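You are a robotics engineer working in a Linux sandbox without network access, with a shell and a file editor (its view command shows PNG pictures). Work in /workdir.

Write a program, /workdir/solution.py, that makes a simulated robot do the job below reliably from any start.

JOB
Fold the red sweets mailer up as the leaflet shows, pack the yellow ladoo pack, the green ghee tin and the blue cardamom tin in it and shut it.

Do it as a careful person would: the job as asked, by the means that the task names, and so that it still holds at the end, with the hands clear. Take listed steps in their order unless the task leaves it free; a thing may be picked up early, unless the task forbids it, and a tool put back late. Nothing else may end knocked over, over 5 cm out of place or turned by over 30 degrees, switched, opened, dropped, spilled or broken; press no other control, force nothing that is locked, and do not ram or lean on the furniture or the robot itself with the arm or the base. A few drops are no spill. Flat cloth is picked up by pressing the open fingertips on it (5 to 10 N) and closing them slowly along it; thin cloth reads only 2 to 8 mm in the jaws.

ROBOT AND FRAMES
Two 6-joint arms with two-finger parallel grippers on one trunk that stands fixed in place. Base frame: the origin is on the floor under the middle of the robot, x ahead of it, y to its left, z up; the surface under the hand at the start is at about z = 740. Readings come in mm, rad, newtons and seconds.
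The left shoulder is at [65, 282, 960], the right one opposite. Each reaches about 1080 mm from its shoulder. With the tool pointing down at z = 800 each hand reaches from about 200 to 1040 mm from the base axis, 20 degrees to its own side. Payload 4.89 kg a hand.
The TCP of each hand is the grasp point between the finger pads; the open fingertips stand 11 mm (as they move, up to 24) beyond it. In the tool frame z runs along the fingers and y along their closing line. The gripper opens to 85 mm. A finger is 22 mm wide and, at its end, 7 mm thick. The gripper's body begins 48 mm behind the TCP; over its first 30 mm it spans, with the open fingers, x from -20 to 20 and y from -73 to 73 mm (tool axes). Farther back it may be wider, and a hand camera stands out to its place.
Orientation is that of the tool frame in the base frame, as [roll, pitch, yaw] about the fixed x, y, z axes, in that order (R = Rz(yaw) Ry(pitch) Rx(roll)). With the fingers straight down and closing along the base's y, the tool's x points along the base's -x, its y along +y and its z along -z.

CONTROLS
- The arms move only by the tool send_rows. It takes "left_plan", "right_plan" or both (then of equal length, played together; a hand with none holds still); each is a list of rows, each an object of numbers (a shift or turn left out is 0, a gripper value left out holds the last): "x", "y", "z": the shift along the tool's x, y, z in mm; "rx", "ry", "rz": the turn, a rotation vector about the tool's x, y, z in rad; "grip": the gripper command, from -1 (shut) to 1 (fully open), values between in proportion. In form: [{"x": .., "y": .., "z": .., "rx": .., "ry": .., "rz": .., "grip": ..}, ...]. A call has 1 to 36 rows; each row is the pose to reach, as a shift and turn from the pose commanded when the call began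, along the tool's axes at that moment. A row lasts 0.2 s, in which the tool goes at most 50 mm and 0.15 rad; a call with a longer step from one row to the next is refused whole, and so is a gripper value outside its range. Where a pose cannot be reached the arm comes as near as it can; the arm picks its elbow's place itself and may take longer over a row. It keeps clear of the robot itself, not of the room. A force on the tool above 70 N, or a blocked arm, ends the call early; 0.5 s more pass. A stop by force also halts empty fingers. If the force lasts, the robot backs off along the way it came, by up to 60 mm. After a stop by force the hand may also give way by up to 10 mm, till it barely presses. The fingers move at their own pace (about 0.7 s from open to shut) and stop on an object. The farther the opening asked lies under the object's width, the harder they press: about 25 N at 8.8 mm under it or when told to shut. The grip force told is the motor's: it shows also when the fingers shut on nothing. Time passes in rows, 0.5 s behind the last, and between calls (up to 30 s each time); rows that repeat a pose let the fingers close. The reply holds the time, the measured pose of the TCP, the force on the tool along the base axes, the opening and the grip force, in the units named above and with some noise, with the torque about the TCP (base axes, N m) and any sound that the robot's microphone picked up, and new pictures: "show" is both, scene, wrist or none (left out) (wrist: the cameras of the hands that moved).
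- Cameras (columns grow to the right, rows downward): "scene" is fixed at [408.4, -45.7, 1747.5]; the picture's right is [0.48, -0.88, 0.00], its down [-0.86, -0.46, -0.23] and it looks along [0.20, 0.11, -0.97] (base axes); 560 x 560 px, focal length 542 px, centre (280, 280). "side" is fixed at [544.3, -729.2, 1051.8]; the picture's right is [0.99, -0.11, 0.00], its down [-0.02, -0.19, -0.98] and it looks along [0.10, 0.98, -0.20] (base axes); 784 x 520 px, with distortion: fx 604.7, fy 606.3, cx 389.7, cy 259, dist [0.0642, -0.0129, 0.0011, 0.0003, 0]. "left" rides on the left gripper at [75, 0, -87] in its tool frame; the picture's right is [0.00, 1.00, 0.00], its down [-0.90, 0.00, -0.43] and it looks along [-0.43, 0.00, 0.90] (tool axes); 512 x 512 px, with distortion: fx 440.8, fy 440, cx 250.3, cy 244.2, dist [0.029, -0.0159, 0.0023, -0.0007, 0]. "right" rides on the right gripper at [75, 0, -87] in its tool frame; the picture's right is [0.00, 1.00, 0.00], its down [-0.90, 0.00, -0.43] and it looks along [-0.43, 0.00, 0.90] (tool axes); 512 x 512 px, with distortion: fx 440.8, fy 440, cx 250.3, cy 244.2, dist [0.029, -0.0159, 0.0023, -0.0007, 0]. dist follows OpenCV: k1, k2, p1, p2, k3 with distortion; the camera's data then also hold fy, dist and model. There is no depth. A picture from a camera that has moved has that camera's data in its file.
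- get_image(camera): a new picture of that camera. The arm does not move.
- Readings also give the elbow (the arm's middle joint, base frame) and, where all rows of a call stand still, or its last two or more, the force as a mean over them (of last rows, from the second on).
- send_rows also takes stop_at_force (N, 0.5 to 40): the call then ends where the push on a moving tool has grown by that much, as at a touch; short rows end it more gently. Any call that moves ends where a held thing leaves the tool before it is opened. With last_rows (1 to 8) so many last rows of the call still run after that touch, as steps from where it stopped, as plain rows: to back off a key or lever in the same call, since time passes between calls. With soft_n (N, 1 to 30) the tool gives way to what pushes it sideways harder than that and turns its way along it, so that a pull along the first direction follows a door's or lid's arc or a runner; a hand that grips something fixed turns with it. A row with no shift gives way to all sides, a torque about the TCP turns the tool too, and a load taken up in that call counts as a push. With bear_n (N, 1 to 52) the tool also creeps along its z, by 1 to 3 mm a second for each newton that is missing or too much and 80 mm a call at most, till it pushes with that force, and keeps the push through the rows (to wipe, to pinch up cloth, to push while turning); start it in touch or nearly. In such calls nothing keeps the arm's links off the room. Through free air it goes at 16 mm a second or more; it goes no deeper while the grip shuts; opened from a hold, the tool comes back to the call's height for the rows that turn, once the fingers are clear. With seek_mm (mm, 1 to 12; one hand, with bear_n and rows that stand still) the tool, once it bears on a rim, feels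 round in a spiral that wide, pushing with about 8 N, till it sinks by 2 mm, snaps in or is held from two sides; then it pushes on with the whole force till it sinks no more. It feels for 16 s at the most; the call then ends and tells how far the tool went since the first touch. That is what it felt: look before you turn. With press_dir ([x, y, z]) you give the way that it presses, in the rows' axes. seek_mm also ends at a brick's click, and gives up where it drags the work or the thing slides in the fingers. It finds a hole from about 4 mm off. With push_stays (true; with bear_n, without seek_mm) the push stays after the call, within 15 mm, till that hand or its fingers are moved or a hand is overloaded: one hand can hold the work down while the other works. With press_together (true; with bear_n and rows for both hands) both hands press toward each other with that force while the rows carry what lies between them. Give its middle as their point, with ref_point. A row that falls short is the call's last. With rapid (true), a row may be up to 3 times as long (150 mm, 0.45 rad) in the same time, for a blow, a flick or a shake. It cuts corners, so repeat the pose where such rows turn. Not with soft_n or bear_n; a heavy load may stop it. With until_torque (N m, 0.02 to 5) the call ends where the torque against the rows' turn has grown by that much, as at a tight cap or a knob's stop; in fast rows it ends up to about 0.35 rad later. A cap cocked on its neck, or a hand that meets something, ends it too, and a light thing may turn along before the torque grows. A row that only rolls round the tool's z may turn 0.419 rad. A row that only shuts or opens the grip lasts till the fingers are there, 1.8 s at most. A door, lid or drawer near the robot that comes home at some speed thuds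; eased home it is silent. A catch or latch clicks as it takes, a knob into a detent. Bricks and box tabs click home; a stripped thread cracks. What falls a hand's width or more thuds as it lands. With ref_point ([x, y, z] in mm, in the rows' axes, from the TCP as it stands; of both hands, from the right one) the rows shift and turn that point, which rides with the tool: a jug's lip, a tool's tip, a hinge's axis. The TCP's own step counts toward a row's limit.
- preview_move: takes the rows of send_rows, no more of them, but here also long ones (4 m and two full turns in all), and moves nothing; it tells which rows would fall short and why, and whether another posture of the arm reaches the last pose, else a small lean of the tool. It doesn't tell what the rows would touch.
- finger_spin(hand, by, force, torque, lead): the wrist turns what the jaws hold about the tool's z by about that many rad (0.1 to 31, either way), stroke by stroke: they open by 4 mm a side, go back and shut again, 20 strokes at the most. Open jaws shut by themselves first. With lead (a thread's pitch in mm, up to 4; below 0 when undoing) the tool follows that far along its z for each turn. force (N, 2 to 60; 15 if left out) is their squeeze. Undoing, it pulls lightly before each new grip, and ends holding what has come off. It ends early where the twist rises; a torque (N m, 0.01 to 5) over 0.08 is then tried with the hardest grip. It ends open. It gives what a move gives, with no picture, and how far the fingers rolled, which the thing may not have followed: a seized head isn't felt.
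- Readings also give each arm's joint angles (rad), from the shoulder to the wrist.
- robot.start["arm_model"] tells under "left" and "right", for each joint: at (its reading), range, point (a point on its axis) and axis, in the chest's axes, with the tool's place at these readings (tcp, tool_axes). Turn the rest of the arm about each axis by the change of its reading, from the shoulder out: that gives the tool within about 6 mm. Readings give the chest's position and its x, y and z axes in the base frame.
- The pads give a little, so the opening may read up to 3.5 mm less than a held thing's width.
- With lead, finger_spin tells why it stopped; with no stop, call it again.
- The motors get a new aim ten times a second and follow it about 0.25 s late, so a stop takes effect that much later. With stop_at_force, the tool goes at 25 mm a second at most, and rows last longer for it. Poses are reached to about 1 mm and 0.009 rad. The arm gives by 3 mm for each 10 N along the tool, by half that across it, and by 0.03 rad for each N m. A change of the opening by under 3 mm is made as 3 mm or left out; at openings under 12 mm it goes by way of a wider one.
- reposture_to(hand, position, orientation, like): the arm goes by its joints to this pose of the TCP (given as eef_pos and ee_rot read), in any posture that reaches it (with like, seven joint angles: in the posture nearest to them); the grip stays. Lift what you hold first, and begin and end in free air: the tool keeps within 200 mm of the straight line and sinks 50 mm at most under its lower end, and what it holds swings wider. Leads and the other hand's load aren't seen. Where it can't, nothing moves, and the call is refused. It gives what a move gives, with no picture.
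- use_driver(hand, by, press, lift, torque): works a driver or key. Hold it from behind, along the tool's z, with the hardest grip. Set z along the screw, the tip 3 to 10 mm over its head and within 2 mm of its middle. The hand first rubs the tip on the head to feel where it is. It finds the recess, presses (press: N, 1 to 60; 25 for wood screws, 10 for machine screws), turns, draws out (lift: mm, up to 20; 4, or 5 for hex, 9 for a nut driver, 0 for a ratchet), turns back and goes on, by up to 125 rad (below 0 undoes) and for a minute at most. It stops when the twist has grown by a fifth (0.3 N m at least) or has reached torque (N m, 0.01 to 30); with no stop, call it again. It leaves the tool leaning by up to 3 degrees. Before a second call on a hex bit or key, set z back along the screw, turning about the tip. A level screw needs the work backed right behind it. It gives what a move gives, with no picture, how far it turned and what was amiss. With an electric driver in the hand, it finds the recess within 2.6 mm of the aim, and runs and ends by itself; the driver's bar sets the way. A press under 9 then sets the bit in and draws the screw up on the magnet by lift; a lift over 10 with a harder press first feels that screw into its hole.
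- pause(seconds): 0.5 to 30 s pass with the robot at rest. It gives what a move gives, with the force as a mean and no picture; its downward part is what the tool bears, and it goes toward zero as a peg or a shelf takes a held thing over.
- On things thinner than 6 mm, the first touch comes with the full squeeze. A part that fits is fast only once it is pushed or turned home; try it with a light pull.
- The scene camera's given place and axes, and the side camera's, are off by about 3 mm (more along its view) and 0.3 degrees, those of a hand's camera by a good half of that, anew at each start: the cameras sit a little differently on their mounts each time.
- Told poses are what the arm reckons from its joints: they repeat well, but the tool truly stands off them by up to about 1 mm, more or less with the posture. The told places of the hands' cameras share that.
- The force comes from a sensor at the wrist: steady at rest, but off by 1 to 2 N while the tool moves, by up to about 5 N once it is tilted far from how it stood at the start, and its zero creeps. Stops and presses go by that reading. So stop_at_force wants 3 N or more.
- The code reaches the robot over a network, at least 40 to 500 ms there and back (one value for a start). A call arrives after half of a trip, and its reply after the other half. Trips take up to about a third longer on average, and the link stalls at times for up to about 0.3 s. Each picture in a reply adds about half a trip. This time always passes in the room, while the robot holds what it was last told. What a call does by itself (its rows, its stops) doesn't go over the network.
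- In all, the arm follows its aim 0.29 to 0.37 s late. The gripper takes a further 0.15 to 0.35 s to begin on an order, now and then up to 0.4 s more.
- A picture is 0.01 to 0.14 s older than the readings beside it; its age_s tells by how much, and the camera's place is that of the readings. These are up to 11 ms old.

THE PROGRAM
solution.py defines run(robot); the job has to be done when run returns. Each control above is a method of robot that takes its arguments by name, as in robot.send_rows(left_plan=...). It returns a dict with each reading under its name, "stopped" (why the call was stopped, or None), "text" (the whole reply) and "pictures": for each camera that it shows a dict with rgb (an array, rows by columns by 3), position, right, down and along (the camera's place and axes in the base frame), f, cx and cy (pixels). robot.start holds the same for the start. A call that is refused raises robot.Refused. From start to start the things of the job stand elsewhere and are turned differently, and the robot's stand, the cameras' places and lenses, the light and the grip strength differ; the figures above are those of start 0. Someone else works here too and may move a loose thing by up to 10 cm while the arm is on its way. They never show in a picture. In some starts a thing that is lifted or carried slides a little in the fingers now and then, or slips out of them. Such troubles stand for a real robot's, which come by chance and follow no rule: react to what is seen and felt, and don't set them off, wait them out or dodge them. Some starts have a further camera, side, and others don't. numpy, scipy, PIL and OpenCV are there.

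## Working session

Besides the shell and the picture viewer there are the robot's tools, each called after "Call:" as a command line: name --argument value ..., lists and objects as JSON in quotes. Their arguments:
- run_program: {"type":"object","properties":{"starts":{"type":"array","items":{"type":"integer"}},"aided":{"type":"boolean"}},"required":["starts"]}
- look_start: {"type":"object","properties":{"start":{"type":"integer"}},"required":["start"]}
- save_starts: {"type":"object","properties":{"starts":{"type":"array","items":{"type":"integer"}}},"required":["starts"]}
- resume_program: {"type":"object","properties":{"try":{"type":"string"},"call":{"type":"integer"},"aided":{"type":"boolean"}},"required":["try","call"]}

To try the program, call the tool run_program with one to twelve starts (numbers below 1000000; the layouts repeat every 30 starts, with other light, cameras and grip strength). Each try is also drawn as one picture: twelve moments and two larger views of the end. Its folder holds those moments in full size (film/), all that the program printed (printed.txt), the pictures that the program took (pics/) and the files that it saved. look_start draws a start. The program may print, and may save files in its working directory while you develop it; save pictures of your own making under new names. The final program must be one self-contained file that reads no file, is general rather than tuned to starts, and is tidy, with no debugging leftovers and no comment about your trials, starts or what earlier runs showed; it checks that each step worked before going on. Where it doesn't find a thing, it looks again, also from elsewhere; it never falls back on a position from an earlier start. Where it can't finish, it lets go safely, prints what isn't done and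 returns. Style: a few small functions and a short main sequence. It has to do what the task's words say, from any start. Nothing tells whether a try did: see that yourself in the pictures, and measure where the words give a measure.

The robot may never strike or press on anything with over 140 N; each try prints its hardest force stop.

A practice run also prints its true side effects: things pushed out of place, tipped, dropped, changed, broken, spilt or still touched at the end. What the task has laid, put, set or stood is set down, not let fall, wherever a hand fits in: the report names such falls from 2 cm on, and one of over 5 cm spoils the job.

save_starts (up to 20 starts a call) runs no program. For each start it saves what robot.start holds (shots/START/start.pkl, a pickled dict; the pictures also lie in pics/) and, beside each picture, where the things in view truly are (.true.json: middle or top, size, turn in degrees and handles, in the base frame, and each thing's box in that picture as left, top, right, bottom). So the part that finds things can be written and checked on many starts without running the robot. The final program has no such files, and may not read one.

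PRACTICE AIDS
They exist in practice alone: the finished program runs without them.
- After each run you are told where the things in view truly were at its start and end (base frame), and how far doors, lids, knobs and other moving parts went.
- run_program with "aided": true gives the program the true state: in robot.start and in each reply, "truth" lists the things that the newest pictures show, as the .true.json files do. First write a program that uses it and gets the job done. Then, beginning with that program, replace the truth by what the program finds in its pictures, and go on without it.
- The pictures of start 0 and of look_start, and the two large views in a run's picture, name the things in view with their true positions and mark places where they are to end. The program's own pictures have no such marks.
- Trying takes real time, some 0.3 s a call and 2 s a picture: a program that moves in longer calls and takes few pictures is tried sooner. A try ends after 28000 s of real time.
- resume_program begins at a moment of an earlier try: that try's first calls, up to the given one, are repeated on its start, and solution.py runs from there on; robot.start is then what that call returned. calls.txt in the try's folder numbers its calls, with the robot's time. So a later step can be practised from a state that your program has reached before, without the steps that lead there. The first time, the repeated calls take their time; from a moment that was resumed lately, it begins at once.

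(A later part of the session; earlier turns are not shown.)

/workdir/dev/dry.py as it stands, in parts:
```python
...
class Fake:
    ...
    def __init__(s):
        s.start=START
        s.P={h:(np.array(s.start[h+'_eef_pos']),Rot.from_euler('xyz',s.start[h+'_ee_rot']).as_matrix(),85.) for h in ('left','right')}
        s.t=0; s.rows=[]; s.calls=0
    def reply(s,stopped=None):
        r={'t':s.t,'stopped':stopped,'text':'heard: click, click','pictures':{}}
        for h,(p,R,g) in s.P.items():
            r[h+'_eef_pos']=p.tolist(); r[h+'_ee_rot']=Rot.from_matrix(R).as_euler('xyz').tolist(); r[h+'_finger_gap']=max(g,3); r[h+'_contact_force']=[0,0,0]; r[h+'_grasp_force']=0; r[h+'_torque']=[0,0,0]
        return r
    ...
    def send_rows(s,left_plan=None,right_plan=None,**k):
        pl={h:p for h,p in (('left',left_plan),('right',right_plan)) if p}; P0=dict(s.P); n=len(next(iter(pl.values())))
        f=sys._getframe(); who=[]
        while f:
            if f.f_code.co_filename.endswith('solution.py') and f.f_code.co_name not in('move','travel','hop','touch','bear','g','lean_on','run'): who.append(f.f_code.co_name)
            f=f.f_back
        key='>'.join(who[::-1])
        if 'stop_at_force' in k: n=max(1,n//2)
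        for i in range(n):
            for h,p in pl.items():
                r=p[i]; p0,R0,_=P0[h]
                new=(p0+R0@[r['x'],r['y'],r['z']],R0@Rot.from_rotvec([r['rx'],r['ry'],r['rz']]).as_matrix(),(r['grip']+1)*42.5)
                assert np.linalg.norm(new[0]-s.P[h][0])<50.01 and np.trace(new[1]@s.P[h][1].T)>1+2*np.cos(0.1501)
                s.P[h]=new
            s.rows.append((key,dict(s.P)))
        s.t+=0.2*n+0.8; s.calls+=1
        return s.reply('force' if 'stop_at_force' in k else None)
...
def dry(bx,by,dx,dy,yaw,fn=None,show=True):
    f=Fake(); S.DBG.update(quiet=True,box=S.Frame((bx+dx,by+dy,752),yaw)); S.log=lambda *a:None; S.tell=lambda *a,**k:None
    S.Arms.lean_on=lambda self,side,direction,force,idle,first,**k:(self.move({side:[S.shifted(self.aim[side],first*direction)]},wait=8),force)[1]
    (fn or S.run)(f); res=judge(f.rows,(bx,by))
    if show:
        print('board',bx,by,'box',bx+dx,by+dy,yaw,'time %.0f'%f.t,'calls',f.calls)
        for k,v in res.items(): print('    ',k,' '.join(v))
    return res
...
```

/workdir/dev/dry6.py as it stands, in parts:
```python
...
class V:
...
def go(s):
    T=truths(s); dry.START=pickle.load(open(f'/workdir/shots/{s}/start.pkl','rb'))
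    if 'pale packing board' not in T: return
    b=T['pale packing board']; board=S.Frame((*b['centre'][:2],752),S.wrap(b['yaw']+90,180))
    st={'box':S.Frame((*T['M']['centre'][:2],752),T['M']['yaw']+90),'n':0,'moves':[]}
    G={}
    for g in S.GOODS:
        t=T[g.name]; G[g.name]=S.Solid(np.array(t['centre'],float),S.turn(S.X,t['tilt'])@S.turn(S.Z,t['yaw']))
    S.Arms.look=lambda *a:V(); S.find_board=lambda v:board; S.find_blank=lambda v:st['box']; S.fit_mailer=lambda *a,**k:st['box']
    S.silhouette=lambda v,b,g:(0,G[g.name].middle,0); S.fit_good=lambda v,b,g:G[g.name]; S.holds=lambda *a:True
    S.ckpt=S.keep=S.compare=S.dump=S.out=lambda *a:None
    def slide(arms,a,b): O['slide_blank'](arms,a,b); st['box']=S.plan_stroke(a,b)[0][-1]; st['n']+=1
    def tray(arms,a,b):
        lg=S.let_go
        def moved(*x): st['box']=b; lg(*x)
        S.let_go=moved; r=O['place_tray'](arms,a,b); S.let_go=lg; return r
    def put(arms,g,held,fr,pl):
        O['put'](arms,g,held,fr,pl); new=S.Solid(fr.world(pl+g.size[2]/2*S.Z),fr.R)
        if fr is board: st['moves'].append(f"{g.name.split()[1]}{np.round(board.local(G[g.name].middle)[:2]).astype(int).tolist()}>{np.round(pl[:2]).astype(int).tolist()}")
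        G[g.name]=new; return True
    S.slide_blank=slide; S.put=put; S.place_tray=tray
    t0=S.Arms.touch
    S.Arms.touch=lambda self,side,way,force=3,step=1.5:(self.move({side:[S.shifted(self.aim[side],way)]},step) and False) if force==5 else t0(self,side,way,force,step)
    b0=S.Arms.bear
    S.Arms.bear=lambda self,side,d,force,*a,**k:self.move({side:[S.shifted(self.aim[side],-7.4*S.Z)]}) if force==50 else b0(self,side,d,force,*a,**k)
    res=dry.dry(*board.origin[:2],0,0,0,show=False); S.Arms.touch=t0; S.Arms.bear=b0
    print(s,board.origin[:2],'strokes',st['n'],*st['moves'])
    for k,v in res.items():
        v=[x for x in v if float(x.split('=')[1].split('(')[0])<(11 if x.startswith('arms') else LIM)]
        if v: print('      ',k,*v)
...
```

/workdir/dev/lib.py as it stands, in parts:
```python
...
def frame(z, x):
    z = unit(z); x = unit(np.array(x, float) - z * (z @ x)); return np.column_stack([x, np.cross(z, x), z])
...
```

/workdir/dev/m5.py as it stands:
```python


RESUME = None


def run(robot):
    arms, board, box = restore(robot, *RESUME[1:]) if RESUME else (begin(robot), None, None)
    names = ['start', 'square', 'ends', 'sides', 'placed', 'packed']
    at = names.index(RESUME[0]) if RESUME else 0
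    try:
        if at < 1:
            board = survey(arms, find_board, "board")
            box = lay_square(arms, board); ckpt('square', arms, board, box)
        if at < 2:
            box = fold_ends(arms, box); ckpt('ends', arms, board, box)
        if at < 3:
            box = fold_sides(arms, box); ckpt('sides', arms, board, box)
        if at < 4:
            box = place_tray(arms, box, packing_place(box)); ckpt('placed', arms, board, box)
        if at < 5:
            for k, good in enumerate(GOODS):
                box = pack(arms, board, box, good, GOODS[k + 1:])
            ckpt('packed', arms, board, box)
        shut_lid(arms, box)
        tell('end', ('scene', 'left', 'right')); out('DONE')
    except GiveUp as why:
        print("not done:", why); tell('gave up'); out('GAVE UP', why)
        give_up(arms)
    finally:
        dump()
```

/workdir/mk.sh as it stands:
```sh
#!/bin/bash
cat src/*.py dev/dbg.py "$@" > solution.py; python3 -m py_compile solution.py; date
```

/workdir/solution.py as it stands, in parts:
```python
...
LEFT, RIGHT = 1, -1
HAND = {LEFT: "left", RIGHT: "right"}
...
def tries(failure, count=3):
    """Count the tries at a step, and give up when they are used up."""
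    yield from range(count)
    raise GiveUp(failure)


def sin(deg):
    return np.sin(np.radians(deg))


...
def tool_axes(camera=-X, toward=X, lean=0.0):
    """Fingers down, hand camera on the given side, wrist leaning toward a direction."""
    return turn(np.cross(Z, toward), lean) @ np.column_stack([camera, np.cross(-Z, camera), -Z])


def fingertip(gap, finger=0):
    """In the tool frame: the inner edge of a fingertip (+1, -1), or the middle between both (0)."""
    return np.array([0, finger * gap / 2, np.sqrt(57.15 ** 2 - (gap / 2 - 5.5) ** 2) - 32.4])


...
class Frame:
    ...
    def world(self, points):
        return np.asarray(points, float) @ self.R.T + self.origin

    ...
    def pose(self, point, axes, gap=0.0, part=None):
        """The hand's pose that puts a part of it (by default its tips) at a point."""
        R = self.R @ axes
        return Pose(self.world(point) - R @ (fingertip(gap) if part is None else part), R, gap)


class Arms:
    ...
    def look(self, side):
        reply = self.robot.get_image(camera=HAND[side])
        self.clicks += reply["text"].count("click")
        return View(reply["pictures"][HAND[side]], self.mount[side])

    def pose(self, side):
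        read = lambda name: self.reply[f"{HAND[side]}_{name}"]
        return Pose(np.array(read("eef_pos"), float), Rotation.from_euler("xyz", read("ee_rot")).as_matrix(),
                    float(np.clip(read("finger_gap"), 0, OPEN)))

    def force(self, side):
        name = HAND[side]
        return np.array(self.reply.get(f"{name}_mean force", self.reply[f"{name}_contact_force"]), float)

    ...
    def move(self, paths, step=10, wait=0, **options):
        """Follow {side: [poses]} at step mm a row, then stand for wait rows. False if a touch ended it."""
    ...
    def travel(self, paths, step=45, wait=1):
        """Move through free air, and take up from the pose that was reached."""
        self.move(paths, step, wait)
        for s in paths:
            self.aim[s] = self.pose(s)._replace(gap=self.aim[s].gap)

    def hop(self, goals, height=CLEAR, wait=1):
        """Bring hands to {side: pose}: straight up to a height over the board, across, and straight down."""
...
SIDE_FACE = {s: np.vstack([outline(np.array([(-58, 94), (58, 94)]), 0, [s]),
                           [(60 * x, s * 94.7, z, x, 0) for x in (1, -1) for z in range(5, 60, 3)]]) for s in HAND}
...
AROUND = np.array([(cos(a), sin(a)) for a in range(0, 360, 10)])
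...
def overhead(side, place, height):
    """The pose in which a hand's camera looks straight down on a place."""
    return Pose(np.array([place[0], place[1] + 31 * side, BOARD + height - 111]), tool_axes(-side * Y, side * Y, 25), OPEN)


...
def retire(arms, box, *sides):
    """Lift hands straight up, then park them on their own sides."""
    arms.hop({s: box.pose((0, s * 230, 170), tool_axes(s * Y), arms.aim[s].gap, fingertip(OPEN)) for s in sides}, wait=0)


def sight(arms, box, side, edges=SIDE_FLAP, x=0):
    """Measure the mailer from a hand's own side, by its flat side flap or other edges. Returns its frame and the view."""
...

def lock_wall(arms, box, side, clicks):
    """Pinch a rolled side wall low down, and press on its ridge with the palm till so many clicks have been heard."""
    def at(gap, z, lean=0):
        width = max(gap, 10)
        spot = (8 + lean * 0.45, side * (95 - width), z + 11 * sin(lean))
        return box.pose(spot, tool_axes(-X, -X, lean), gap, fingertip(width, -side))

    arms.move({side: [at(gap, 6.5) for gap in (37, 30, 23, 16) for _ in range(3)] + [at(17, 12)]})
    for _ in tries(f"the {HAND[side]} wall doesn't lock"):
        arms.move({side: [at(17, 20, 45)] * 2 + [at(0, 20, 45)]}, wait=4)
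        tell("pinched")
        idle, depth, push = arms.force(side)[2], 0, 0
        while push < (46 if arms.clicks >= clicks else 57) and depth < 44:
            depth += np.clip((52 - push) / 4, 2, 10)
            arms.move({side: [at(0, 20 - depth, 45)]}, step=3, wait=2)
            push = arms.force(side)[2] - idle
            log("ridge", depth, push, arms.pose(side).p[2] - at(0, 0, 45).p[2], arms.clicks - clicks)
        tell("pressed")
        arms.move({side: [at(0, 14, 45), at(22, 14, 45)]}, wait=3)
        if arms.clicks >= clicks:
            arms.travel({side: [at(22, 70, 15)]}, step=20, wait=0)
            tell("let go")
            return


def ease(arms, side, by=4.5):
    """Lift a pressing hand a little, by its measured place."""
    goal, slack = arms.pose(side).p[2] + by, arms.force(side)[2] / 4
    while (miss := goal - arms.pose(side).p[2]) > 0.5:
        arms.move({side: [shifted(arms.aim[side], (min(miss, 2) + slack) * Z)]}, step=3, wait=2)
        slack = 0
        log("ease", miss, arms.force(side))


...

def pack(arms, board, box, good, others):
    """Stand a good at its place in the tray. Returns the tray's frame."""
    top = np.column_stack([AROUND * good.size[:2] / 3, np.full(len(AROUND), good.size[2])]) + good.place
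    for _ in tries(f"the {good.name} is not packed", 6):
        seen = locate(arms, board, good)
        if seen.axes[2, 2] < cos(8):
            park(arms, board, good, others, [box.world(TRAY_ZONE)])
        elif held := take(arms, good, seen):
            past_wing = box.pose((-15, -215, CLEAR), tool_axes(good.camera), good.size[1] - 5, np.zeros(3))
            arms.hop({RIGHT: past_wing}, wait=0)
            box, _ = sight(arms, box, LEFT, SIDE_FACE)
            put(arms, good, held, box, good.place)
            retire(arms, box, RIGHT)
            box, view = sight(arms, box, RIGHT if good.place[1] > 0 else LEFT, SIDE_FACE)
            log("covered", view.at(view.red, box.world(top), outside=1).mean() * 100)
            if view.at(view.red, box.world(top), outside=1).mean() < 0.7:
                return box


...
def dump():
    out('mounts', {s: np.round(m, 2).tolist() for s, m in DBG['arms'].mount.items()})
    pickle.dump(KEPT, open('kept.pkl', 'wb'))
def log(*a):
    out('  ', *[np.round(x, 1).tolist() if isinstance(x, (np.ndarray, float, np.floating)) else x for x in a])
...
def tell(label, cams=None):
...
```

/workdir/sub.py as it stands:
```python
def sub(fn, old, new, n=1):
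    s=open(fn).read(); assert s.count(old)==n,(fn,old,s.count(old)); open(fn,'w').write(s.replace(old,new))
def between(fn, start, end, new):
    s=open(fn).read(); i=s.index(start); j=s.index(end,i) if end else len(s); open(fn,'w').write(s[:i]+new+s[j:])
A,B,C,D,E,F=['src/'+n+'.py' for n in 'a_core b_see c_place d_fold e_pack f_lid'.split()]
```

Call:
run_program --starts '[3,7,11,21,28]' --aided true

```text
start 3: the program ran to its end; ended at 246 s after 125 calls; force stops 0; side effects: none; picture: runs/054_start3/film.png
truly, at the start (base frame, mm): red sweets mailer middle [445.0, 250.0, 753.0], turned -107.0 degrees; yellow ladoo pack middle [559.0, -184.0, 770.0], turned -87.0 degrees; red sweets mailer inside top [449.0, 249.0, 755.0], turned -107.0 degrees; green ghee tin middle [590.0, -48.0, 770.0], turned -143.0 degrees; blue cardamom tin middle [351.0, -177.0, 767.0], turned -26.0 degrees; red sweets mailer back wall middle [532.0, 223.0, 753.0], turned to -0.0 degrees (shut 90.0, open 0.0); red sweets mailer left back ear middle [564.0, 335.0, 753.0], turned to 0.0 degrees (shut 90.0, open 0.0); red sweets mailer lid middle [617.0, 198.0, 753.0], turned to 0.0 degrees (shut 90.0, open 0.0); red sweets mailer left lid wing middle [648.0, 298.0, 753.0], turned to 0.0 degrees (shut 90.0, open 0.0); red sweets mailer left outer wall middle [482.0, 370.0, 753.0], turned to 0.0 degrees (shut 90.0, open 0.0); pale packing board middle [524.0, 150.0, 746.0], turned -90.0 degrees; red sweets mailer left wall top middle [492.0, 403.0, 753.0], turned to -0.0 degrees (shut 90.0, open 0.0); red sweets mailer right back ear middle [496.0, 113.0, 753.0], turned to 0.0 degrees (shut 90.0, open 0.0); red sweets mailer right lid wing middle [586.0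, 97.0, 753.0], turned to 0.0 degrees (shut 90.0, open 0.0); red sweets mailer tuck flap middle [698.0, 173.0, 753.0], turned to 0.0 degrees (shut 90.0, open 0.0); red sweets mailer left inner wall middle [502.0, 436.0, 753.0], turned to -0.0 degrees (shut 90.0, open 0.0)
truly, at the end (base frame, mm): red sweets mailer middle [461.0, 231.0, 753.0], turned -91.0 degrees; yellow ladoo pack middle [559.0, -184.0, 770.0], turned -87.0 degrees; red sweets mailer inside top [465.0, 231.0, 755.0], turned -91.0 degrees; green ghee tin middle [595.0, -58.0, 770.0], turned -142.0 degrees; blue cardamom tin middle [351.0, -177.0, 767.0], turned -26.0 degrees; red sweets mailer right front ear middle [417.0, 146.0, 789.0], turned to 99.9 degrees (shut 90.0, open 0.0); red sweets mailer right back ear middle [548.0, 140.0, 780.0], turned to 92.6 degrees (shut 90.0, open 0.0); red sweets mailer left front ear middle [409.0, 344.0, 786.0], turned to 32.0 degrees (shut 90.0, open 0.0); red sweets mailer front wall middle [393.0, 232.0, 784.0], turned to 74.6 degrees (shut 90.0, open 0.0); pale packing board middle [524.0, 150.0, 746.0], turned -90.0 degrees; red sweets mailer back wall middle [551.0, 229.0, 753.0], turned to 0.0 degrees (shut 90.0, open 0.0); red sweets mailer right outer wall middle [458.0, 106.0, 754.0], turned to 0.0 degrees (shut 90.0, open 0.0); red sweets mailer right wall top middle [458.0, 71.0, 754.0], turned to 0.0 degrees (shut 90.0, open 0.0); red sweets mailer left outer wall middle [463.0, 356.0, 754.0], turned to 0.0 degrees (shut 90.0, open 0.0); red sweets mailer left wall top middle [464.0, 391.0, 754.0], turned to 0.0 degrees (shut 90.0, open 0.0); red sweets mailer left inner wall middle [464.0, 425.0, 754.0], turned to -0.0 degrees (shut 90.0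, open 0.0)
truly, parts that move: red sweets mailer back wall turns from 90 (shut) to 0 (open) degrees: -0 at the start, -0 to -0 on the way, 0 at the end; red sweets mailer left back ear turns from 90 (shut) to 0 (open) degrees: 0 at the start, 0 to 0 on the way, 0 at the end; red sweets mailer lid turns from 90 (shut) to 0 (open) degrees: 0 at the start, 0 to 0 on the way, -0 at the end; red sweets mailer left lid wing turns from 90 (shut) to 0 (open) degrees: 0 at the start, 0 to 0 on the way, 0 at the end; red sweets mailer left outer wall turns from 90 (shut) to 0 (open) degrees: 0 at the start, 0 to 0 on the way, 0 at the end; red sweets mailer left wall top turns from 90 (shut) to 0 (open) degrees: -0 at the start, -0 to -0 on the way, 0 at the end; red sweets mailer right back ear turns from 90 (shut) to 0 (open) degrees: 0 at the start, 0 to 169.7 on the way, 92.6 at the end; red sweets mailer right lid wing turns from 90 (shut) to 0 (open) degrees: 0 at the start, 0 to 0 on the way, 0 at the end
not done: a hand can't reach its place

start 7: the program ran to its end; ended at 506 s after 237 calls; force stops 1, the hardest at 92 N; side effects: none; picture: runs/054_start7/film.png
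truly, at the start (base frame, mm): red sweets mailer middle [522.0, 244.0, 753.0], turned -73.0 degrees; yellow ladoo pack middle [443.0, -63.0, 770.0], turned -27.0 degrees; red sweets mailer inside top [526.0, 245.0, 755.0], turned -73.0 degrees; green ghee tin middle [442.0, -161.0, 764.0], turned -164.0 degrees; blue cardamom tin middle [705.0, -26.0, 767.0], turned 17.0 degrees; red sweets mailer left back ear middle [574.0, 381.0, 753.0], turned to 0.0 degrees (shut 90.0, open 0.0); red sweets mailer left outer wall middle [486.0, 363.0, 753.0], turned to 0.0 degrees (shut 90.0, open 0.0); red sweets mailer left wall top middle [476.0, 397.0, 753.0], turned to -0.0 degrees (shut 90.0, open 0.0); red sweets mailer back wall middle [609.0, 270.0, 753.0], turned to -0.0 degrees (shut 90.0, open 0.0); red sweets mailer left inner wall middle [466.0, 430.0, 753.0], turned to -0.0 degrees (shut 90.0, open 0.0); red sweets mailer left lid wing middle [664.0, 397.0, 753.0], turned to 0.0 degrees (shut 90.0, open 0.0); red sweets mailer left front ear middle [403.0, 329.0, 753.0], turned to -0.0 degrees (shut 90.0, open 0.0); red sweets mailer lid middle [694.0, 296.0, 753.0], turned to 0.0 degrees (shut 90.0, open 0.0); red sweets mailer front wall middle [436.0, 218.0, 753.0], turned to 0.0 degrees (shut 90.0, open 0.0); pale packing board middle [581.0, 198.0, 746.0], turned -91.0 degrees; red sweets mailer right inner wall middle [578.0, 58.0, 753.0], turned to -0.0 degrees (shut 90.0, open 0.0)
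truly, at the end (base frame, mm): red sweets mailer middle [518.0, 255.0, 753.0], turned -87.0 degrees; yellow ladoo pack middle [413.0, -56.0, 770.0], turned -1.0 degrees; red sweets mailer inside top [522.0, 256.0, 755.0], turned -87.0 degrees; green ghee tin middle [442.0, -162.0, 763.0], turned -164.0 degrees; blue cardamom tin middle [701.0, -54.0, 767.0], turned 61.0 degrees; red sweets mailer left wall top middle [513.0, 346.0, 816.0], turned to 93.2 degrees (shut 90.0, open 0.0); red sweets mailer left lid wing middle [592.0, 365.0, 870.0], turned to 0.0 degrees (shut 90.0, open 0.0); red sweets mailer right lid wing middle [605.0, 155.0, 870.0], turned to 0.0 degrees (shut 90.0, open 0.0); red sweets mailer left outer wall middle [512.0, 349.0, 785.0], turned to 89.6 degrees (shut 90.0, open 0.0); red sweets mailer left inner wall middle [513.0, 342.0, 785.0], turned to 86.2 degrees (shut 90.0, open 0.0); red sweets mailer left front ear middle [480.0, 343.0, 783.0], turned to 89.5 degrees (shut 90.0, open 0.0); red sweets mailer left back ear middle [545.0, 347.0, 783.0], turned to 89.5 degrees (shut 90.0, open 0.0); red sweets mailer lid middle [598.0, 260.0, 870.0], turned to -22.7 degrees (shut 90.0, open 0.0); red sweets mailer tuck flap middle [631.0, 262.0, 948.0], turned to -0.2 degrees (shut 90.0, open 0.0); red sweets mailer front wall middle [460.0, 252.0, 785.0], turned to 90.9 degrees (shut 90.0, open 0.0); red sweets mailer right front ear middle [491.0, 166.0, 783.0], turned to 94.2 degrees (shut 90.0, open 0.0)
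truly, parts that move: red sweets mailer left back ear turns from 90 (shut) to 0 (open) degrees: 0 at the start, 0 to 169.3 on the way, 89.5 at the end; red sweets mailer left outer wall turns from 90 (shut) to 0 (open) degrees: 0 at the start, 0 to 90.4 on the way, 89.6 at the end; red sweets mailer left wall top turns from 90 (shut) to 0 (open) degrees: -0 at the start, -0 to 98.5 on the way, 93.2 at the end; red sweets mailer back wall turns from 90 (shut) to 0 (open) degrees: -0 at the start, -0 to 92.3 on the way, 90.4 at the end; red sweets mailer left inner wall turns from 90 (shut) to 0 (open) degrees: -0 at the start, -0 to 109.6 on the way, 86.2 at the end; red sweets mailer left lid wing turns from 90 (shut) to 0 (open) degrees: 0 at the start, 0 to 0 on the way, 0 at the end; red sweets mailer left front ear turns from 90 (shut) to 0 (open) degrees: -0 at the start, -4.8 to 172 on the way, 89.5 at the end; red sweets mailer lid turns from 90 (shut) to 0 (open) degrees: 0 at the start, -48.9 to 0 on the way, -22.7 at the end
not done: a hand was stopped on its way (stopped in row 3 (left hand): the force on the tool passed its limit at 92 N (the readings are from after the stop); the commanded pose is now the measured one)

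start 11: the program ran to its end; ended at 554 s after 334 calls; force stops 0; side effects: none; picture: runs/054_start11/film.png
truly, at the start (base frame, mm): red sweets mailer middle [552.0, 186.0, 753.0], turned -91.0 degrees; yellow ladoo pack middle [718.0, -103.0, 770.0], turned 78.0 degrees; red sweets mailer inside top [556.0, 186.0, 755.0], turned -91.0 degrees; green ghee tin middle [605.0, -98.0, 770.0], turned -152.0 degrees; blue cardamom tin middle [699.0, -244.0, 762.0], turned -26.0 degrees; red sweets mailer left wall top middle [555.0, 346.0, 753.0], turned to -0.0 degrees (shut 90.0, open 0.0); red sweets mailer left outer wall middle [554.0, 311.0, 753.0], turned to 0.0 degrees (shut 90.0, open 0.0); red sweets mailer left inner wall middle [555.0, 380.0, 753.0], turned to -0.0 degrees (shut 90.0, open 0.0); red sweets mailer left back ear middle [643.0, 301.0, 753.0], turned to 0.0 degrees (shut 90.0, open 0.0); red sweets mailer left front ear middle [465.0, 304.0, 753.0], turned to -0.0 degrees (shut 90.0, open 0.0); red sweets mailer left lid wing middle [734.0, 289.0, 753.0], turned to 0.0 degrees (shut 90.0, open 0.0); red sweets mailer back wall middle [643.0, 185.0, 753.0], turned to -0.0 degrees (shut 90.0, open 0.0); red sweets mailer front wall middle [462.0, 188.0, 753.0], turned to 0.0 degrees (shut 90.0, open 0.0); red sweets mailer lid middle [732.0, 183.0, 753.0], turned to 0.0 degrees (shut 90.0, open 0.0); pale packing board middle [634.0, 110.0, 746.0], turned -91.0 degrees; red sweets mailer right inner wall middle [549.0, -8.0, 753.0], turned to -0.0 degrees (shut 90.0, open 0.0)
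truly, at the end (base frame, mm): red sweets mailer middle [565.0, 160.0, 753.0], turned -90.0 degrees; yellow ladoo pack middle [575.0, 156.0, 773.0], turned 0.0 degrees; red sweets mailer inside top [569.0, 160.0, 755.0], turned -90.0 degrees; green ghee tin middle [567.0, 206.0, 773.0], turned -153.0 degrees; blue cardamom tin middle [699.0, -245.0, 761.0], turned -26.0 degrees; red sweets mailer left lid wing middle [646.0, 265.0, 871.0], turned to 0.0 degrees (shut 90.0, open 0.0); red sweets mailer tuck flap middle [677.0, 160.0, 949.0], turned to -0.0 degrees (shut 90.0, open 0.0); red sweets mailer left wall top middle [565.0, 250.0, 817.0], turned to 81.4 degrees (shut 90.0, open 0.0); red sweets mailer left outer wall middle [565.0, 254.0, 785.0], turned to 89.6 degrees (shut 90.0, open 0.0); red sweets mailer lid middle [645.0, 160.0, 870.0], turned to -20.8 degrees (shut 90.0, open 0.0); red sweets mailer left inner wall middle [565.0, 246.0, 787.0], turned to 97.8 degrees (shut 90.0, open 0.0); red sweets mailer left front ear middle [532.0, 250.0, 784.0], turned to 89.5 degrees (shut 90.0, open 0.0); red sweets mailer left back ear middle [598.0, 250.0, 784.0], turned to 89.5 degrees (shut 90.0, open 0.0); red sweets mailer front wall middle [505.0, 160.0, 785.0], turned to 89.7 degrees (shut 90.0, open 0.0); red sweets mailer back wall middle [624.0, 160.0, 785.0], turned to 89.4 degrees (shut 90.0, open 0.0); red sweets mailer right lid wing middle [645.0, 55.0, 871.0], turned to 0.0 degrees (shut 90.0, open 0.0)
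truly, parts that move: red sweets mailer left wall top turns from 90 (shut) to 0 (open) degrees: -0 at the start, -0 to 83.1 on the way, 81.4 at the end; red sweets mailer left outer wall turns from 90 (shut) to 0 (open) degrees: 0 at the start, 0 to 90.5 on the way, 89.6 at the end; red sweets mailer left inner wall turns from 90 (shut) to 0 (open) degrees: -0 at the start, -0 to 124.3 on the way, 97.8 at the end; red sweets mailer left back ear turns from 90 (shut) to 0 (open) degrees: 0 at the start, 0 to 170.2 on the way, 89.5 at the end; red sweets mailer left front ear turns from 90 (shut) to 0 (open) degrees: -0 at the start, -6.8 to 172 on the way, 89.5 at the end; red sweets mailer left lid wing turns from 90 (shut) to 0 (open) degrees: 0 at the start, 0 to 0 on the way, 0 at the end; red sweets mailer back wall turns from 90 (shut) to 0 (open) degrees: -0 at the start, -0 to 91.2 on the way, 89.4 at the end; red sweets mailer front wall turns from 90 (shut) to 0 (open) degrees: 0 at the start, 0 to 138.2 on the way, 89.7 at the end
not done: the green ghee tin can't be seen

start 21: the program ran to its end; ended at 715 s after 359 calls; force stops 0; side effects: none; picture: runs/054_start21/film.png
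truly, at the start (base frame, mm): red sweets mailer middle [660.0, 258.0, 753.0], turned -35.0 degrees; yellow ladoo pack middle [737.0, -28.0, 770.0], turned 30.0 degrees; red sweets mailer inside top [662.0, 261.0, 755.0], turned -35.0 degrees; green ghee tin middle [544.0, -75.0, 770.0], turned 16.0 degrees; blue cardamom tin middle [590.0, 17.0, 767.0], turned -123.0 degrees; red sweets mailer left back ear middle [617.0, 398.0, 753.0], turned to 0.0 degrees (shut 90.0, open 0.0); red sweets mailer left wall top middle [529.0, 351.0, 753.0], turned to -0.0 degrees (shut 90.0, open 0.0); red sweets mailer left outer wall middle [558.0, 330.0, 753.0], turned to 0.0 degrees (shut 90.0, open 0.0); red sweets mailer left inner wall middle [501.0, 371.0, 753.0], turned to -0.0 degrees (shut 90.0, open 0.0); red sweets mailer left lid wing middle [678.0, 466.0, 753.0], turned to 0.0 degrees (shut 90.0, open 0.0); red sweets mailer back wall middle [712.0, 332.0, 753.0], turned to -0.0 degrees (shut 90.0, open 0.0); red sweets mailer left front ear middle [513.0, 253.0, 753.0], turned to -0.0 degrees (shut 90.0, open 0.0); red sweets mailer lid middle [764.0, 404.0, 753.0], turned to 0.0 degrees (shut 90.0, open 0.0); red sweets mailer right front ear middle [702.0, 118.0, 753.0], turned to -0.0 degrees (shut 90.0, open 0.0); pale packing board middle [674.0, 128.0, 746.0], turned -90.0 degrees; red sweets mailer front wall middle [607.0, 184.0, 753.0], turned to 0.0 degrees (shut 90.0, open 0.0)
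truly, at the end (base frame, mm): red sweets mailer middle [567.0, 159.0, 753.0], turned -90.0 degrees; yellow ladoo pack middle [574.0, 155.0, 773.0], turned 0.0 degrees; red sweets mailer inside top [571.0, 159.0, 755.0], turned -90.0 degrees; green ghee tin middle [567.0, 207.0, 773.0], turned 16.0 degrees; blue cardamom tin middle [590.0, -150.0, 767.0], turned 0.0 degrees; red sweets mailer left lid wing middle [649.0, 265.0, 870.0], turned to 0.0 degrees (shut 90.0, open 0.0); red sweets mailer tuck flap middle [684.0, 160.0, 947.0], turned to -0.1 degrees (shut 90.0, open 0.0); red sweets mailer left wall top middle [566.0, 249.0, 817.0], turned to 80.8 degrees (shut 90.0, open 0.0); red sweets mailer left outer wall middle [566.0, 253.0, 785.0], turned to 89.6 degrees (shut 90.0, open 0.0); red sweets mailer left inner wall middle [566.0, 246.0, 787.0], turned to 98.5 degrees (shut 90.0, open 0.0); red sweets mailer lid middle [650.0, 160.0, 869.0], turned to -22.8 degrees (shut 90.0, open 0.0); red sweets mailer left back ear middle [599.0, 250.0, 784.0], turned to 89.5 degrees (shut 90.0, open 0.0); red sweets mailer left front ear middle [533.0, 249.0, 784.0], turned to 89.5 degrees (shut 90.0, open 0.0); red sweets mailer back wall middle [626.0, 160.0, 785.0], turned to 89.3 degrees (shut 90.0, open 0.0); red sweets mailer front wall middle [507.0, 159.0, 785.0], turned to 89.4 degrees (shut 90.0, open 0.0); red sweets mailer right lid wing middle [651.0, 54.0, 870.0], turned to 0.0 degrees (shut 90.0, open 0.0)
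truly, parts that move: red sweets mailer left back ear turns from 90 (shut) to 0 (open) degrees: 0 at the start, 0 to 169.5 on the way, 89.5 at the end; red sweets mailer left wall top turns from 90 (shut) to 0 (open) degrees: -0 at the start, -0 to 83 on the way, 80.8 at the end; red sweets mailer left outer wall turns from 90 (shut) to 0 (open) degrees: 0 at the start, 0 to 90.5 on the way, 89.6 at the end; red sweets mailer left inner wall turns from 90 (shut) to 0 (open) degrees: -0 at the start, -0 to 122.2 on the way, 98.5 at the end; red sweets mailer left lid wing turns from 90 (shut) to 0 (open) degrees: 0 at the start, 0 to 0 on the way, 0 at the end; red sweets mailer back wall turns from 90 (shut) to 0 (open) degrees: -0 at the start, -0 to 91.8 on the way, 89.3 at the end; red sweets mailer left front ear turns from 90 (shut) to 0 (open) degrees: -0 at the start, -6.4 to 172 on the way, 89.5 at the end; red sweets mailer lid turns from 90 (shut) to 0 (open) degrees: 0 at the start, -48.5 to 0 on the way, -22.8 at the end
not done: the green ghee tin can't be seen

start 28: the program ran to its end; ended at 653 s after 384 calls; force stops 0; side effects: none; picture: runs/054_start28/film.png
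truly, at the start (base frame, mm): red sweets mailer middle [498.0, 226.0, 753.0], turned -90.0 degrees; yellow ladoo pack middle [691.0, -29.0, 770.0], turned 122.0 degrees; red sweets mailer inside top [502.0, 226.0, 755.0], turned -90.0 degrees; green ghee tin middle [523.0, -39.0, 770.0], turned 141.0 degrees; blue cardamom tin middle [572.0, -209.0, 759.0], turned -2.0 degrees; red sweets mailer left outer wall middle [499.0, 351.0, 753.0], turned to 0.0 degrees (shut 90.0, open 0.0); red sweets mailer left back ear middle [588.0, 342.0, 753.0], turned to 0.0 degrees (shut 90.0, open 0.0); red sweets mailer left wall top middle [499.0, 386.0, 753.0], turned to -0.0 degrees (shut 90.0, open 0.0); red sweets mailer left inner wall middle [499.0, 420.0, 753.0], turned to -0.0 degrees (shut 90.0, open 0.0); red sweets mailer back wall middle [589.0, 225.0, 753.0], turned to -0.0 degrees (shut 90.0, open 0.0); red sweets mailer left front ear middle [410.0, 342.0, 753.0], turned to -0.0 degrees (shut 90.0, open 0.0); red sweets mailer left lid wing middle [679.0, 330.0, 753.0], turned to 0.0 degrees (shut 90.0, open 0.0); red sweets mailer front wall middle [408.0, 226.0, 753.0], turned to 0.0 degrees (shut 90.0, open 0.0); red sweets mailer lid middle [678.0, 225.0, 753.0], turned to 0.0 degrees (shut 90.0, open 0.0); pale packing board middle [581.0, 150.0, 746.0], turned -90.0 degrees; red sweets mailer right back ear middle [587.0, 109.0, 753.0], turned to 0.0 degrees (shut 90.0, open 0.0)
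truly, at the end (base frame, mm): red sweets mailer middle [566.0, 159.0, 753.0], turned -90.0 degrees; yellow ladoo pack middle [574.0, 156.0, 773.0], turned 180.0 degrees; red sweets mailer inside top [570.0, 159.0, 755.0], turned -90.0 degrees; green ghee tin middle [567.0, 207.0, 773.0], turned -96.0 degrees; blue cardamom tin middle [572.0, -209.0, 759.0], turned -2.0 degrees; red sweets mailer left lid wing middle [647.0, 264.0, 871.0], turned to 0.0 degrees (shut 90.0, open 0.0); red sweets mailer tuck flap middle [677.0, 159.0, 950.0], turned to -0.0 degrees (shut 90.0, open 0.0); red sweets mailer left wall top middle [567.0, 249.0, 817.0], turned to 87.5 degrees (shut 90.0, open 0.0); red sweets mailer left outer wall middle [567.0, 253.0, 785.0], turned to 89.6 degrees (shut 90.0, open 0.0); red sweets mailer lid middle [646.0, 159.0, 870.0], turned to -20.0 degrees (shut 90.0, open 0.0); red sweets mailer left inner wall middle [567.0, 245.0, 786.0], turned to 91.9 degrees (shut 90.0, open 0.0); red sweets mailer left back ear middle [600.0, 249.0, 784.0], turned to 89.5 degrees (shut 90.0, open 0.0); red sweets mailer left front ear middle [534.0, 249.0, 784.0], turned to 89.5 degrees (shut 90.0, open 0.0); red sweets mailer back wall middle [626.0, 159.0, 785.0], turned to 89.3 degrees (shut 90.0, open 0.0); red sweets mailer front wall middle [507.0, 159.0, 785.0], turned to 90.0 degrees (shut 90.0, open 0.0); red sweets mailer right lid wing middle [646.0, 54.0, 871.0], turned to 0.0 degrees (shut 90.0, open 0.0)
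truly, parts that move: red sweets mailer left outer wall turns from 90 (shut) to 0 (open) degrees: 0 at the start, 0 to 90.4 on the way, 89.6 at the end; red sweets mailer left back ear turns from 90 (shut) to 0 (open) degrees: 0 at the start, 0 to 170.4 on the way, 89.5 at the end; red sweets mailer left wall top turns from 90 (shut) to 0 (open) degrees: -0 at the start, -0 to 88.7 on the way, 87.5 at the end; red sweets mailer left inner wall turns from 90 (shut) to 0 (open) degrees: -0 at the start, -0 to 104.6 on the way, 91.9 at the end; red sweets mailer back wall turns from 90 (shut) to 0 (open) degrees: -0 at the start, -0 to 90.8 on the way, 89.3 at the end; red sweets mailer left front ear turns from 90 (shut) to 0 (open) degrees: -0 at the start, -5.8 to 172 on the way, 89.5 at the end; red sweets mailer left lid wing turns from 90 (shut) to 0 (open) degrees: 0 at the start, 0 to 0 on the way, 0 at the end; red sweets mailer front wall turns from 90 (shut) to 0 (open) degrees: 0 at the start, 0 to 137.8 on the way, 90 at the end
not done: the green ghee tin can't be seen
```

```bash
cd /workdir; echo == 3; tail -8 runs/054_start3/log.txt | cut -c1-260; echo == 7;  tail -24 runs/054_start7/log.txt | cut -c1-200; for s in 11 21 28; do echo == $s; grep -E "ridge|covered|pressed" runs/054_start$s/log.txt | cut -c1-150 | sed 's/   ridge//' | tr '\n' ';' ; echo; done
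```

```text
== 3
   fit 97.4 [41.9, 33.1]
   [114] Frame((461.8,233.3,752),-0.83) error 0.8 0.3 0.2
[117] 50: M[461,233,753] y-91.0 t0 fw=88 lfe=34 rbe=93 rfe=100 | L[-1,1,0] R[0,-1,28]
   msg[118]: left hand out of reach, approached as far as the arm can: row 3 (row 3: the arm would meet the robot's body; short by 4.0 mm and 0.035 rad)
[119] gave up: M[461,233,753] y-91.0 t0 fw=84 lfe=55 rbe=93 rfe=100 | L[-1,3,0] R[0,-1,28]
GAVE UP a hand can't reach its place
   msg[124]: stopped in row 1 (right hand): the held thing left the tool; the commanded pose is now the measured one
mounts {1: [-0.02, 2.34, -2.46, -0.01, 0.52, -0.68], -1: [-1.96, 0.33, -2.61, 1.21, -1.3, 0.2]}
== 7
   fit 98.7 [41.9, 34.1]
   [198] Frame((512.4,254.6,752),3.90) error -0.6 -0.4 -0.1
CKPT ends 198 {'t': 420.9, 'mount': {1: [-0.82, 0.66, -5.25, 0.23, -0.28, 0.07], -1: [0.02, 2.76, -1.03, -1.22, -0.19, 0.27]}, 'board': ([580.0, 195.0, 752.0], -1.0), 'box': ([512.4, 254.6, 752.0], 3.
   loosen 6.8 [-0.1, -2.5, -0.1]
[203] lifted: M[513,255,753] y-86.0 t0 bw=92 lbe=90 liw=29 lwt=20 rbe=94 rfe=99 | L[-2,6,3] R[0,0,26]
[206] loose: M[513,255,753] y-86.0 t0 bw=92 fw=92 liw=11 lwt=6 rbe=94 rfe=99 | L[2,0,-1] R[-1,-1,26]
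   gap 2.8
[209] pinched: M[513,255,753] y-86.0 t0 bw=92 lbe=90 liw=32 low=14 lwt=20 rbe=94 rfe=99 | L[3,-2,-1] R[0,1,25]
[211] 87: M[513,255,754] y-86.0 t0 lbe=90 liw=8 low=88 lwt=5 rbe=94 rfe=99 | L[1,1,-2] R[-1,0,26]
[217] 70: M[513,255,753] y-86.0 t0 lbe=90 lfe=100 liw=38 low=90 lwt=28 rbe=94 rfe=99 | L[0,1,1] R[-1,2,25]
   ease 4.5 [2.3, 2.3, 11.6]
   ease 3.9 [2.5, 1.9, 8.1]
   ease 3.7 [0.6, 0.3, 5.5]
   ease 2.1 [-0.1, 0.6, 5.2]
[223] low: M[513,252,753] y-86.0 t0 bw=89 lbe=91 lfe=92 liw=50 low=90 lwt=98 rbe=93 rfe=98 | L[0,0,2] R[0,1,6]
[226] pinched: M[518,255,755] y-88.0 t1 lbe=90 lfe=90 liw=110 low=90 lwt=70 rbe=91 rfe=95 | L[-1,-1,-1] R[1,0,6]
   ridge 10.0 17.9 16.6 -2
   msg[228]: heard: click, click
   ridge 18.5 40.6 15.4 0
   ridge 21.4 45.5 13.4 0
   msg[230]: stopped in row 3 (left hand): the force on the tool passed its limit at 92 N (the readings are from after the stop); the commanded pose is now the measured one
[231] gave up: M[518,255,754] y-87.0 t0 lbe=90 lfe=90 liw=86 low=90 lwt=94 rbe=89 rfe=95 | L[-2,0,50] R[1,0,6]
GAVE UP a hand was stopped on its way (stopped in row 3 (left hand): the force on the tool passed its limit at 92 N (the readings are from after the stop); the commanded pose is now the measured one)
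mounts {1: [-0.82, 0.66, -5.25, 0.23, -0.28, 0.07], -1: [0.02, 2.76, -1.03, -1.22, -0.19, 0.27]}
== 11
 10.0 19.0 18.0 -2; 18.2 39.4 17.6 -2; 21.4 46.3 17.4 -2; 23.4 48.9 16.4 -2; 25.4 51.0 14.9 0;[210] pressed: M[566,185,753] y-86.0 t0 lbe=90 lfe=90 liw=99 low=90 lwt=82 rbe=88 rfe=95 | L[-3,0,46] R[0,-1,5]; 10.0 18.4 20.9 -2; 18.4 31.8 19.5 -2; 23.5 38.8 18.3 0; 26.8 42.0 16.7 0; 29.3 46.2 16.2 0;[254] pressed: M[568,184,753] y-84.0 t0 fw=90 lbe=90 lfe=90 liw=96 low=90 lwt=83 rbe=90 rfe=90 riw=90 row=90 rwt=90 | L[2,2,27] R[-6,-6,50];   covered 28.0;   covered 80.6;
== 21
 10.0 23.3 19.3 -2; 17.2 36.3 18.9 -2; 21.1 46.4 18.6 -2; 23.1 51.3 18.4 -2; 25.1 55.4 17.7 -2; 27.1 56.8 16.2 0;[234] pressed: M[599,210,753] y-82.0 t0 lbe=90 lfe=90 liw=99 low=90 lwt=82 rbe=92 rfe=95 | L[-4,0,58] R[0,0,5]; 10.0 19.7 21.1 -2; 18.1 33.5 20.5 -2; 22.7 39.2 19.2 0; 25.9 43.4 18.8 0; 28.0 46.6 17.9 0;[279] pressed: M[599,211,753] y-82.0 t0 fw=89 lbe=90 lfe=90 liw=97 low=90 lwt=82 rbe=90 rfe=90 riw=95 row=90 rwt=86 | L[0,3,27] R[-3,-5,46];   covered 30.2;   covered 97.2;
== 28
 10.0 25.3 19.5 -2; 16.7 38.3 18.1 0; 20.1 44.0 16.5 0; 22.1 47.9 15.8 0;[257] pressed: M[511,228,753] y-86.0 t0 lbe=90 lfe=90 liw=92 low=90 lwt=88 rbe=90 rfe=96 | L[2,1,49] R[-1,1,5]; 10.0 19.6 20.1 -2; 18.1 33.7 19.5 -2; 22.7 39.8 17.5 0; 25.7 44.1 16.8 0; 27.7 48.2 16.3 0;[304] pressed: M[511,228,753] y-86.0 t0 fw=90 lbe=90 lfe=90 liw=91 low=90 lwt=89 rbe=90 rfe=90 riw=92 row=90 rwt=89 | L[1,0,26] R[-5,-4,49];   covered 27.4;   covered 91.7;
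```

```bash
cd /workdir && python3 - <<'EOF'
from sub import *
between(D,'def lock_wall','def ease','''def lock_wall(arms, box, side, clicks):
    """Pinch a rolled side wall low down, and press on its ridge with the palm till so many clicks have been heard."""
    def at(gap, z, lean=45):
        width = max(gap, 10)
        spot = (8 + lean * 0.45, side * (95 - width), z + 11 * sin(lean))
        return box.pose(spot, tool_axes(-X, -X, lean), gap, fingertip(width, -side))

    steps = [at(gap, 6.5, 0) for gap in (37, 30, 23, 16) for _ in range(3)]
    arms.move({side: steps + [at(17, 12, 0), at(17, 20), at(17, 20)]})
    idle, z = arms.force(side)[2], 20
    for attempt in tries(f"the {HAND[side]} wall doesn't lock", 5):
        for gap in (0, 15):      # the shut jaws keep the tabs over their slots, but also brake the wall
            arms.move({side: [at(gap, z)]}, wait=4)
            while (lack := 35 + 4 * attempt + idle - arms.force(side)[2]) > 2 and z > -14:
                z -= min(lack / 3, 10)
                arms.move({side: [at(gap, z)]}, step=3, wait=2)
            log("ridge", z, arms.force(side)[2] - idle, arms.pose(side).p[2] - at(gap, 0).p[2], arms.clicks - clicks)
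            tell("pressed")
        if arms.clicks >= clicks:
            break
    arms.travel({side: [at(15, 14), at(22, 14), at(22, 14), at(22, 70, 15)]}, step=15, wait=0)
    tell("let go")


''')
sub(E,'''            retire(arms, box, RIGHT)
            box, view = sight(arms, box, RIGHT if good.place[1] > 0 else LEFT, SIDE_FACE)
            log("covered", view.at(view.red, box.world(top), outside=1).mean() * 100)
            if view.at(view.red, box.world(top), outside=1).mean() < 0.7:
                return box
''','''            if is_packed(arms, box, good):
                return box
''')
sub(E,'''def pack(arms, board, box, good, others):
    """Stand a good at its place in the tray. Returns the tray's frame."""
    top = np.column_stack([AROUND * good.size[:2] / 3, np.full(len(AROUND), good.size[2])]) + good.place
''','''def is_packed(arms, box, good):
    """Look down into the tray: the good has to hide the red floor at its place."""
    arms.hop({RIGHT: overhead(RIGHT, box.world(-15 * X), 320)}, wait=2)
    view = arms.look(RIGHT)
    keep(box, [view])
    top = np.column_stack([AROUND * good.size[:2] / 3, np.full(len(AROUND), good.size[2])]) + good.place
    log("covered", view.at(view.red, box.world(top), outside=1).mean() * 100)
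    return view.at(view.red, box.world(top), outside=1).mean() < 0.7


def pack(arms, board, box, good, others):
    """Stand a good at its place in the tray. Returns the tray's frame."""
''')
sub('dev/dry.py',"    (fn or S.run)(f); res=","    (fn or S.run)(f); global ROWS; ROWS=f.rows; res=")
sub('dev/dry.py',"r[h+'_contact_force']=[0,0,0]","r[h+'_contact_force']=[0,0,99 if 'lock_wall' in s.key and p[2]<752+17.3-6 and R[2,2]>-0.8 else 0]")
sub('dev/dry.py',"s.t=0; s.rows=[]","s.key=''; s.t=0; s.rows=[]")
sub('dev/dry.py',"        key='>'.join(who[::-1])","        key=s.key='>'.join(who[::-1])")
sub('dev/dry6.py',"    print(s,board.origin[:2]","    ALL[s]=dry.ROWS; print(s,board.origin[:2]")
sub('dev/dry6.py',"LIM=30\n","LIM=30; ALL={}\n")
open('dev/dry6.py','a').write("pickle.dump(ALL,open('/workdir/dev/rows.pkl','wb'))\n")
EOF
cat > dev/prev.py <<'EOF'
import pickle, numpy as np, re
from scipy.spatial.transform import Rotation as Rot
def run(robot):
    ALL = pickle.load(open('/workdir/dev/rows.pkl', 'rb')); st = robot.start; f = open('log.txt', 'w')
    P0 = {h: (np.array(st[h + '_eef_pos']), Rot.from_euler('xyz', st[h + '_ee_rot']).as_matrix()) for h in ('left', 'right')}
    far = lambda a, b: (max(np.linalg.norm(a[h][0] - b[h][0]) for h in P0), max(Rot.from_matrix(a[h][1].T @ b[h][1]).magnitude() for h in P0))
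    for s, rows in ALL.items():
        keep = [rows[0]]
        for r, nxt in zip(rows, rows[1:]):
            d, a = far(r[1], keep[-1][1]); d2, a2 = far(nxt[1], r[1]); d3, a3 = far(nxt[1], keep[-1][1])
            if d > 60 or a > 0.3 or ((d > 8 or a > 0.05) and (d3 < d + 0.8 * d2 or d2 + a2 < 1e-3)): keep.append(r)
        i = 0; n = 0
        while i < len(keep):
            part = []; prev = P0; D = A = 0
            for r in keep[i:i + 36]:
                d, a = far(r[1], prev); D += d; A += a; prev = r[1]
                if D > 3800 or A > 11.5: break
                part.append(r)
            plan = {h + '_plan': [dict(zip(('x', 'y', 'z', 'rx', 'ry', 'rz', 'grip'), map(float, (*R.T @ (r[1][h][0] - p), *Rot.from_matrix(R.T @ r[1][h][1]).as_rotvec(), r[1][h][2] / 42.5 - 1)))) for r in part] for h, (p, R) in P0.items()}
            try: t = robot.preview_move(**plan)['text']
            except Exception as e: t = 'row 1 refused ' + str(e)
            t = ' | '.join(l for l in t.split('\n') if l and not l.startswith(('t:', 'left_', 'right_', 'chest', 'left joints', 'right joints')))
            if n == 0: print('first:', t[:300], file=f)
            bad = [int(x) for x in re.findall(r'row (\d+)', t)]; n += 1
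            if bad:
                k = min(bad[0], len(part)) - 1
                print(s, part[k][0], np.round(part[k][1]['left'][0]), np.round(part[k][1]['right'][0]), t[:330], file=f, flush=True); i += k + 1
            else: i += len(part)
        print(s, 'rows', len(keep), 'calls', n, file=f, flush=True)
EOF
./mk.sh dev/m5.py; python3 -m dev.dry6 3 | cut -c1-170; cp dev/prev.py solution.py
```

```text
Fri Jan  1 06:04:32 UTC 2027
3 [524. 150.] strokes 1
       fold_sides>fold_side>lock_wall Lplate=8(w2) Ltable=-3(cam) Rtable=-3(cam)
       shut_lid>crease_tuck arms=-47(w3/cam)
       shut_lid>take_wings>sight>retire arms=-32(w3/cam)
```

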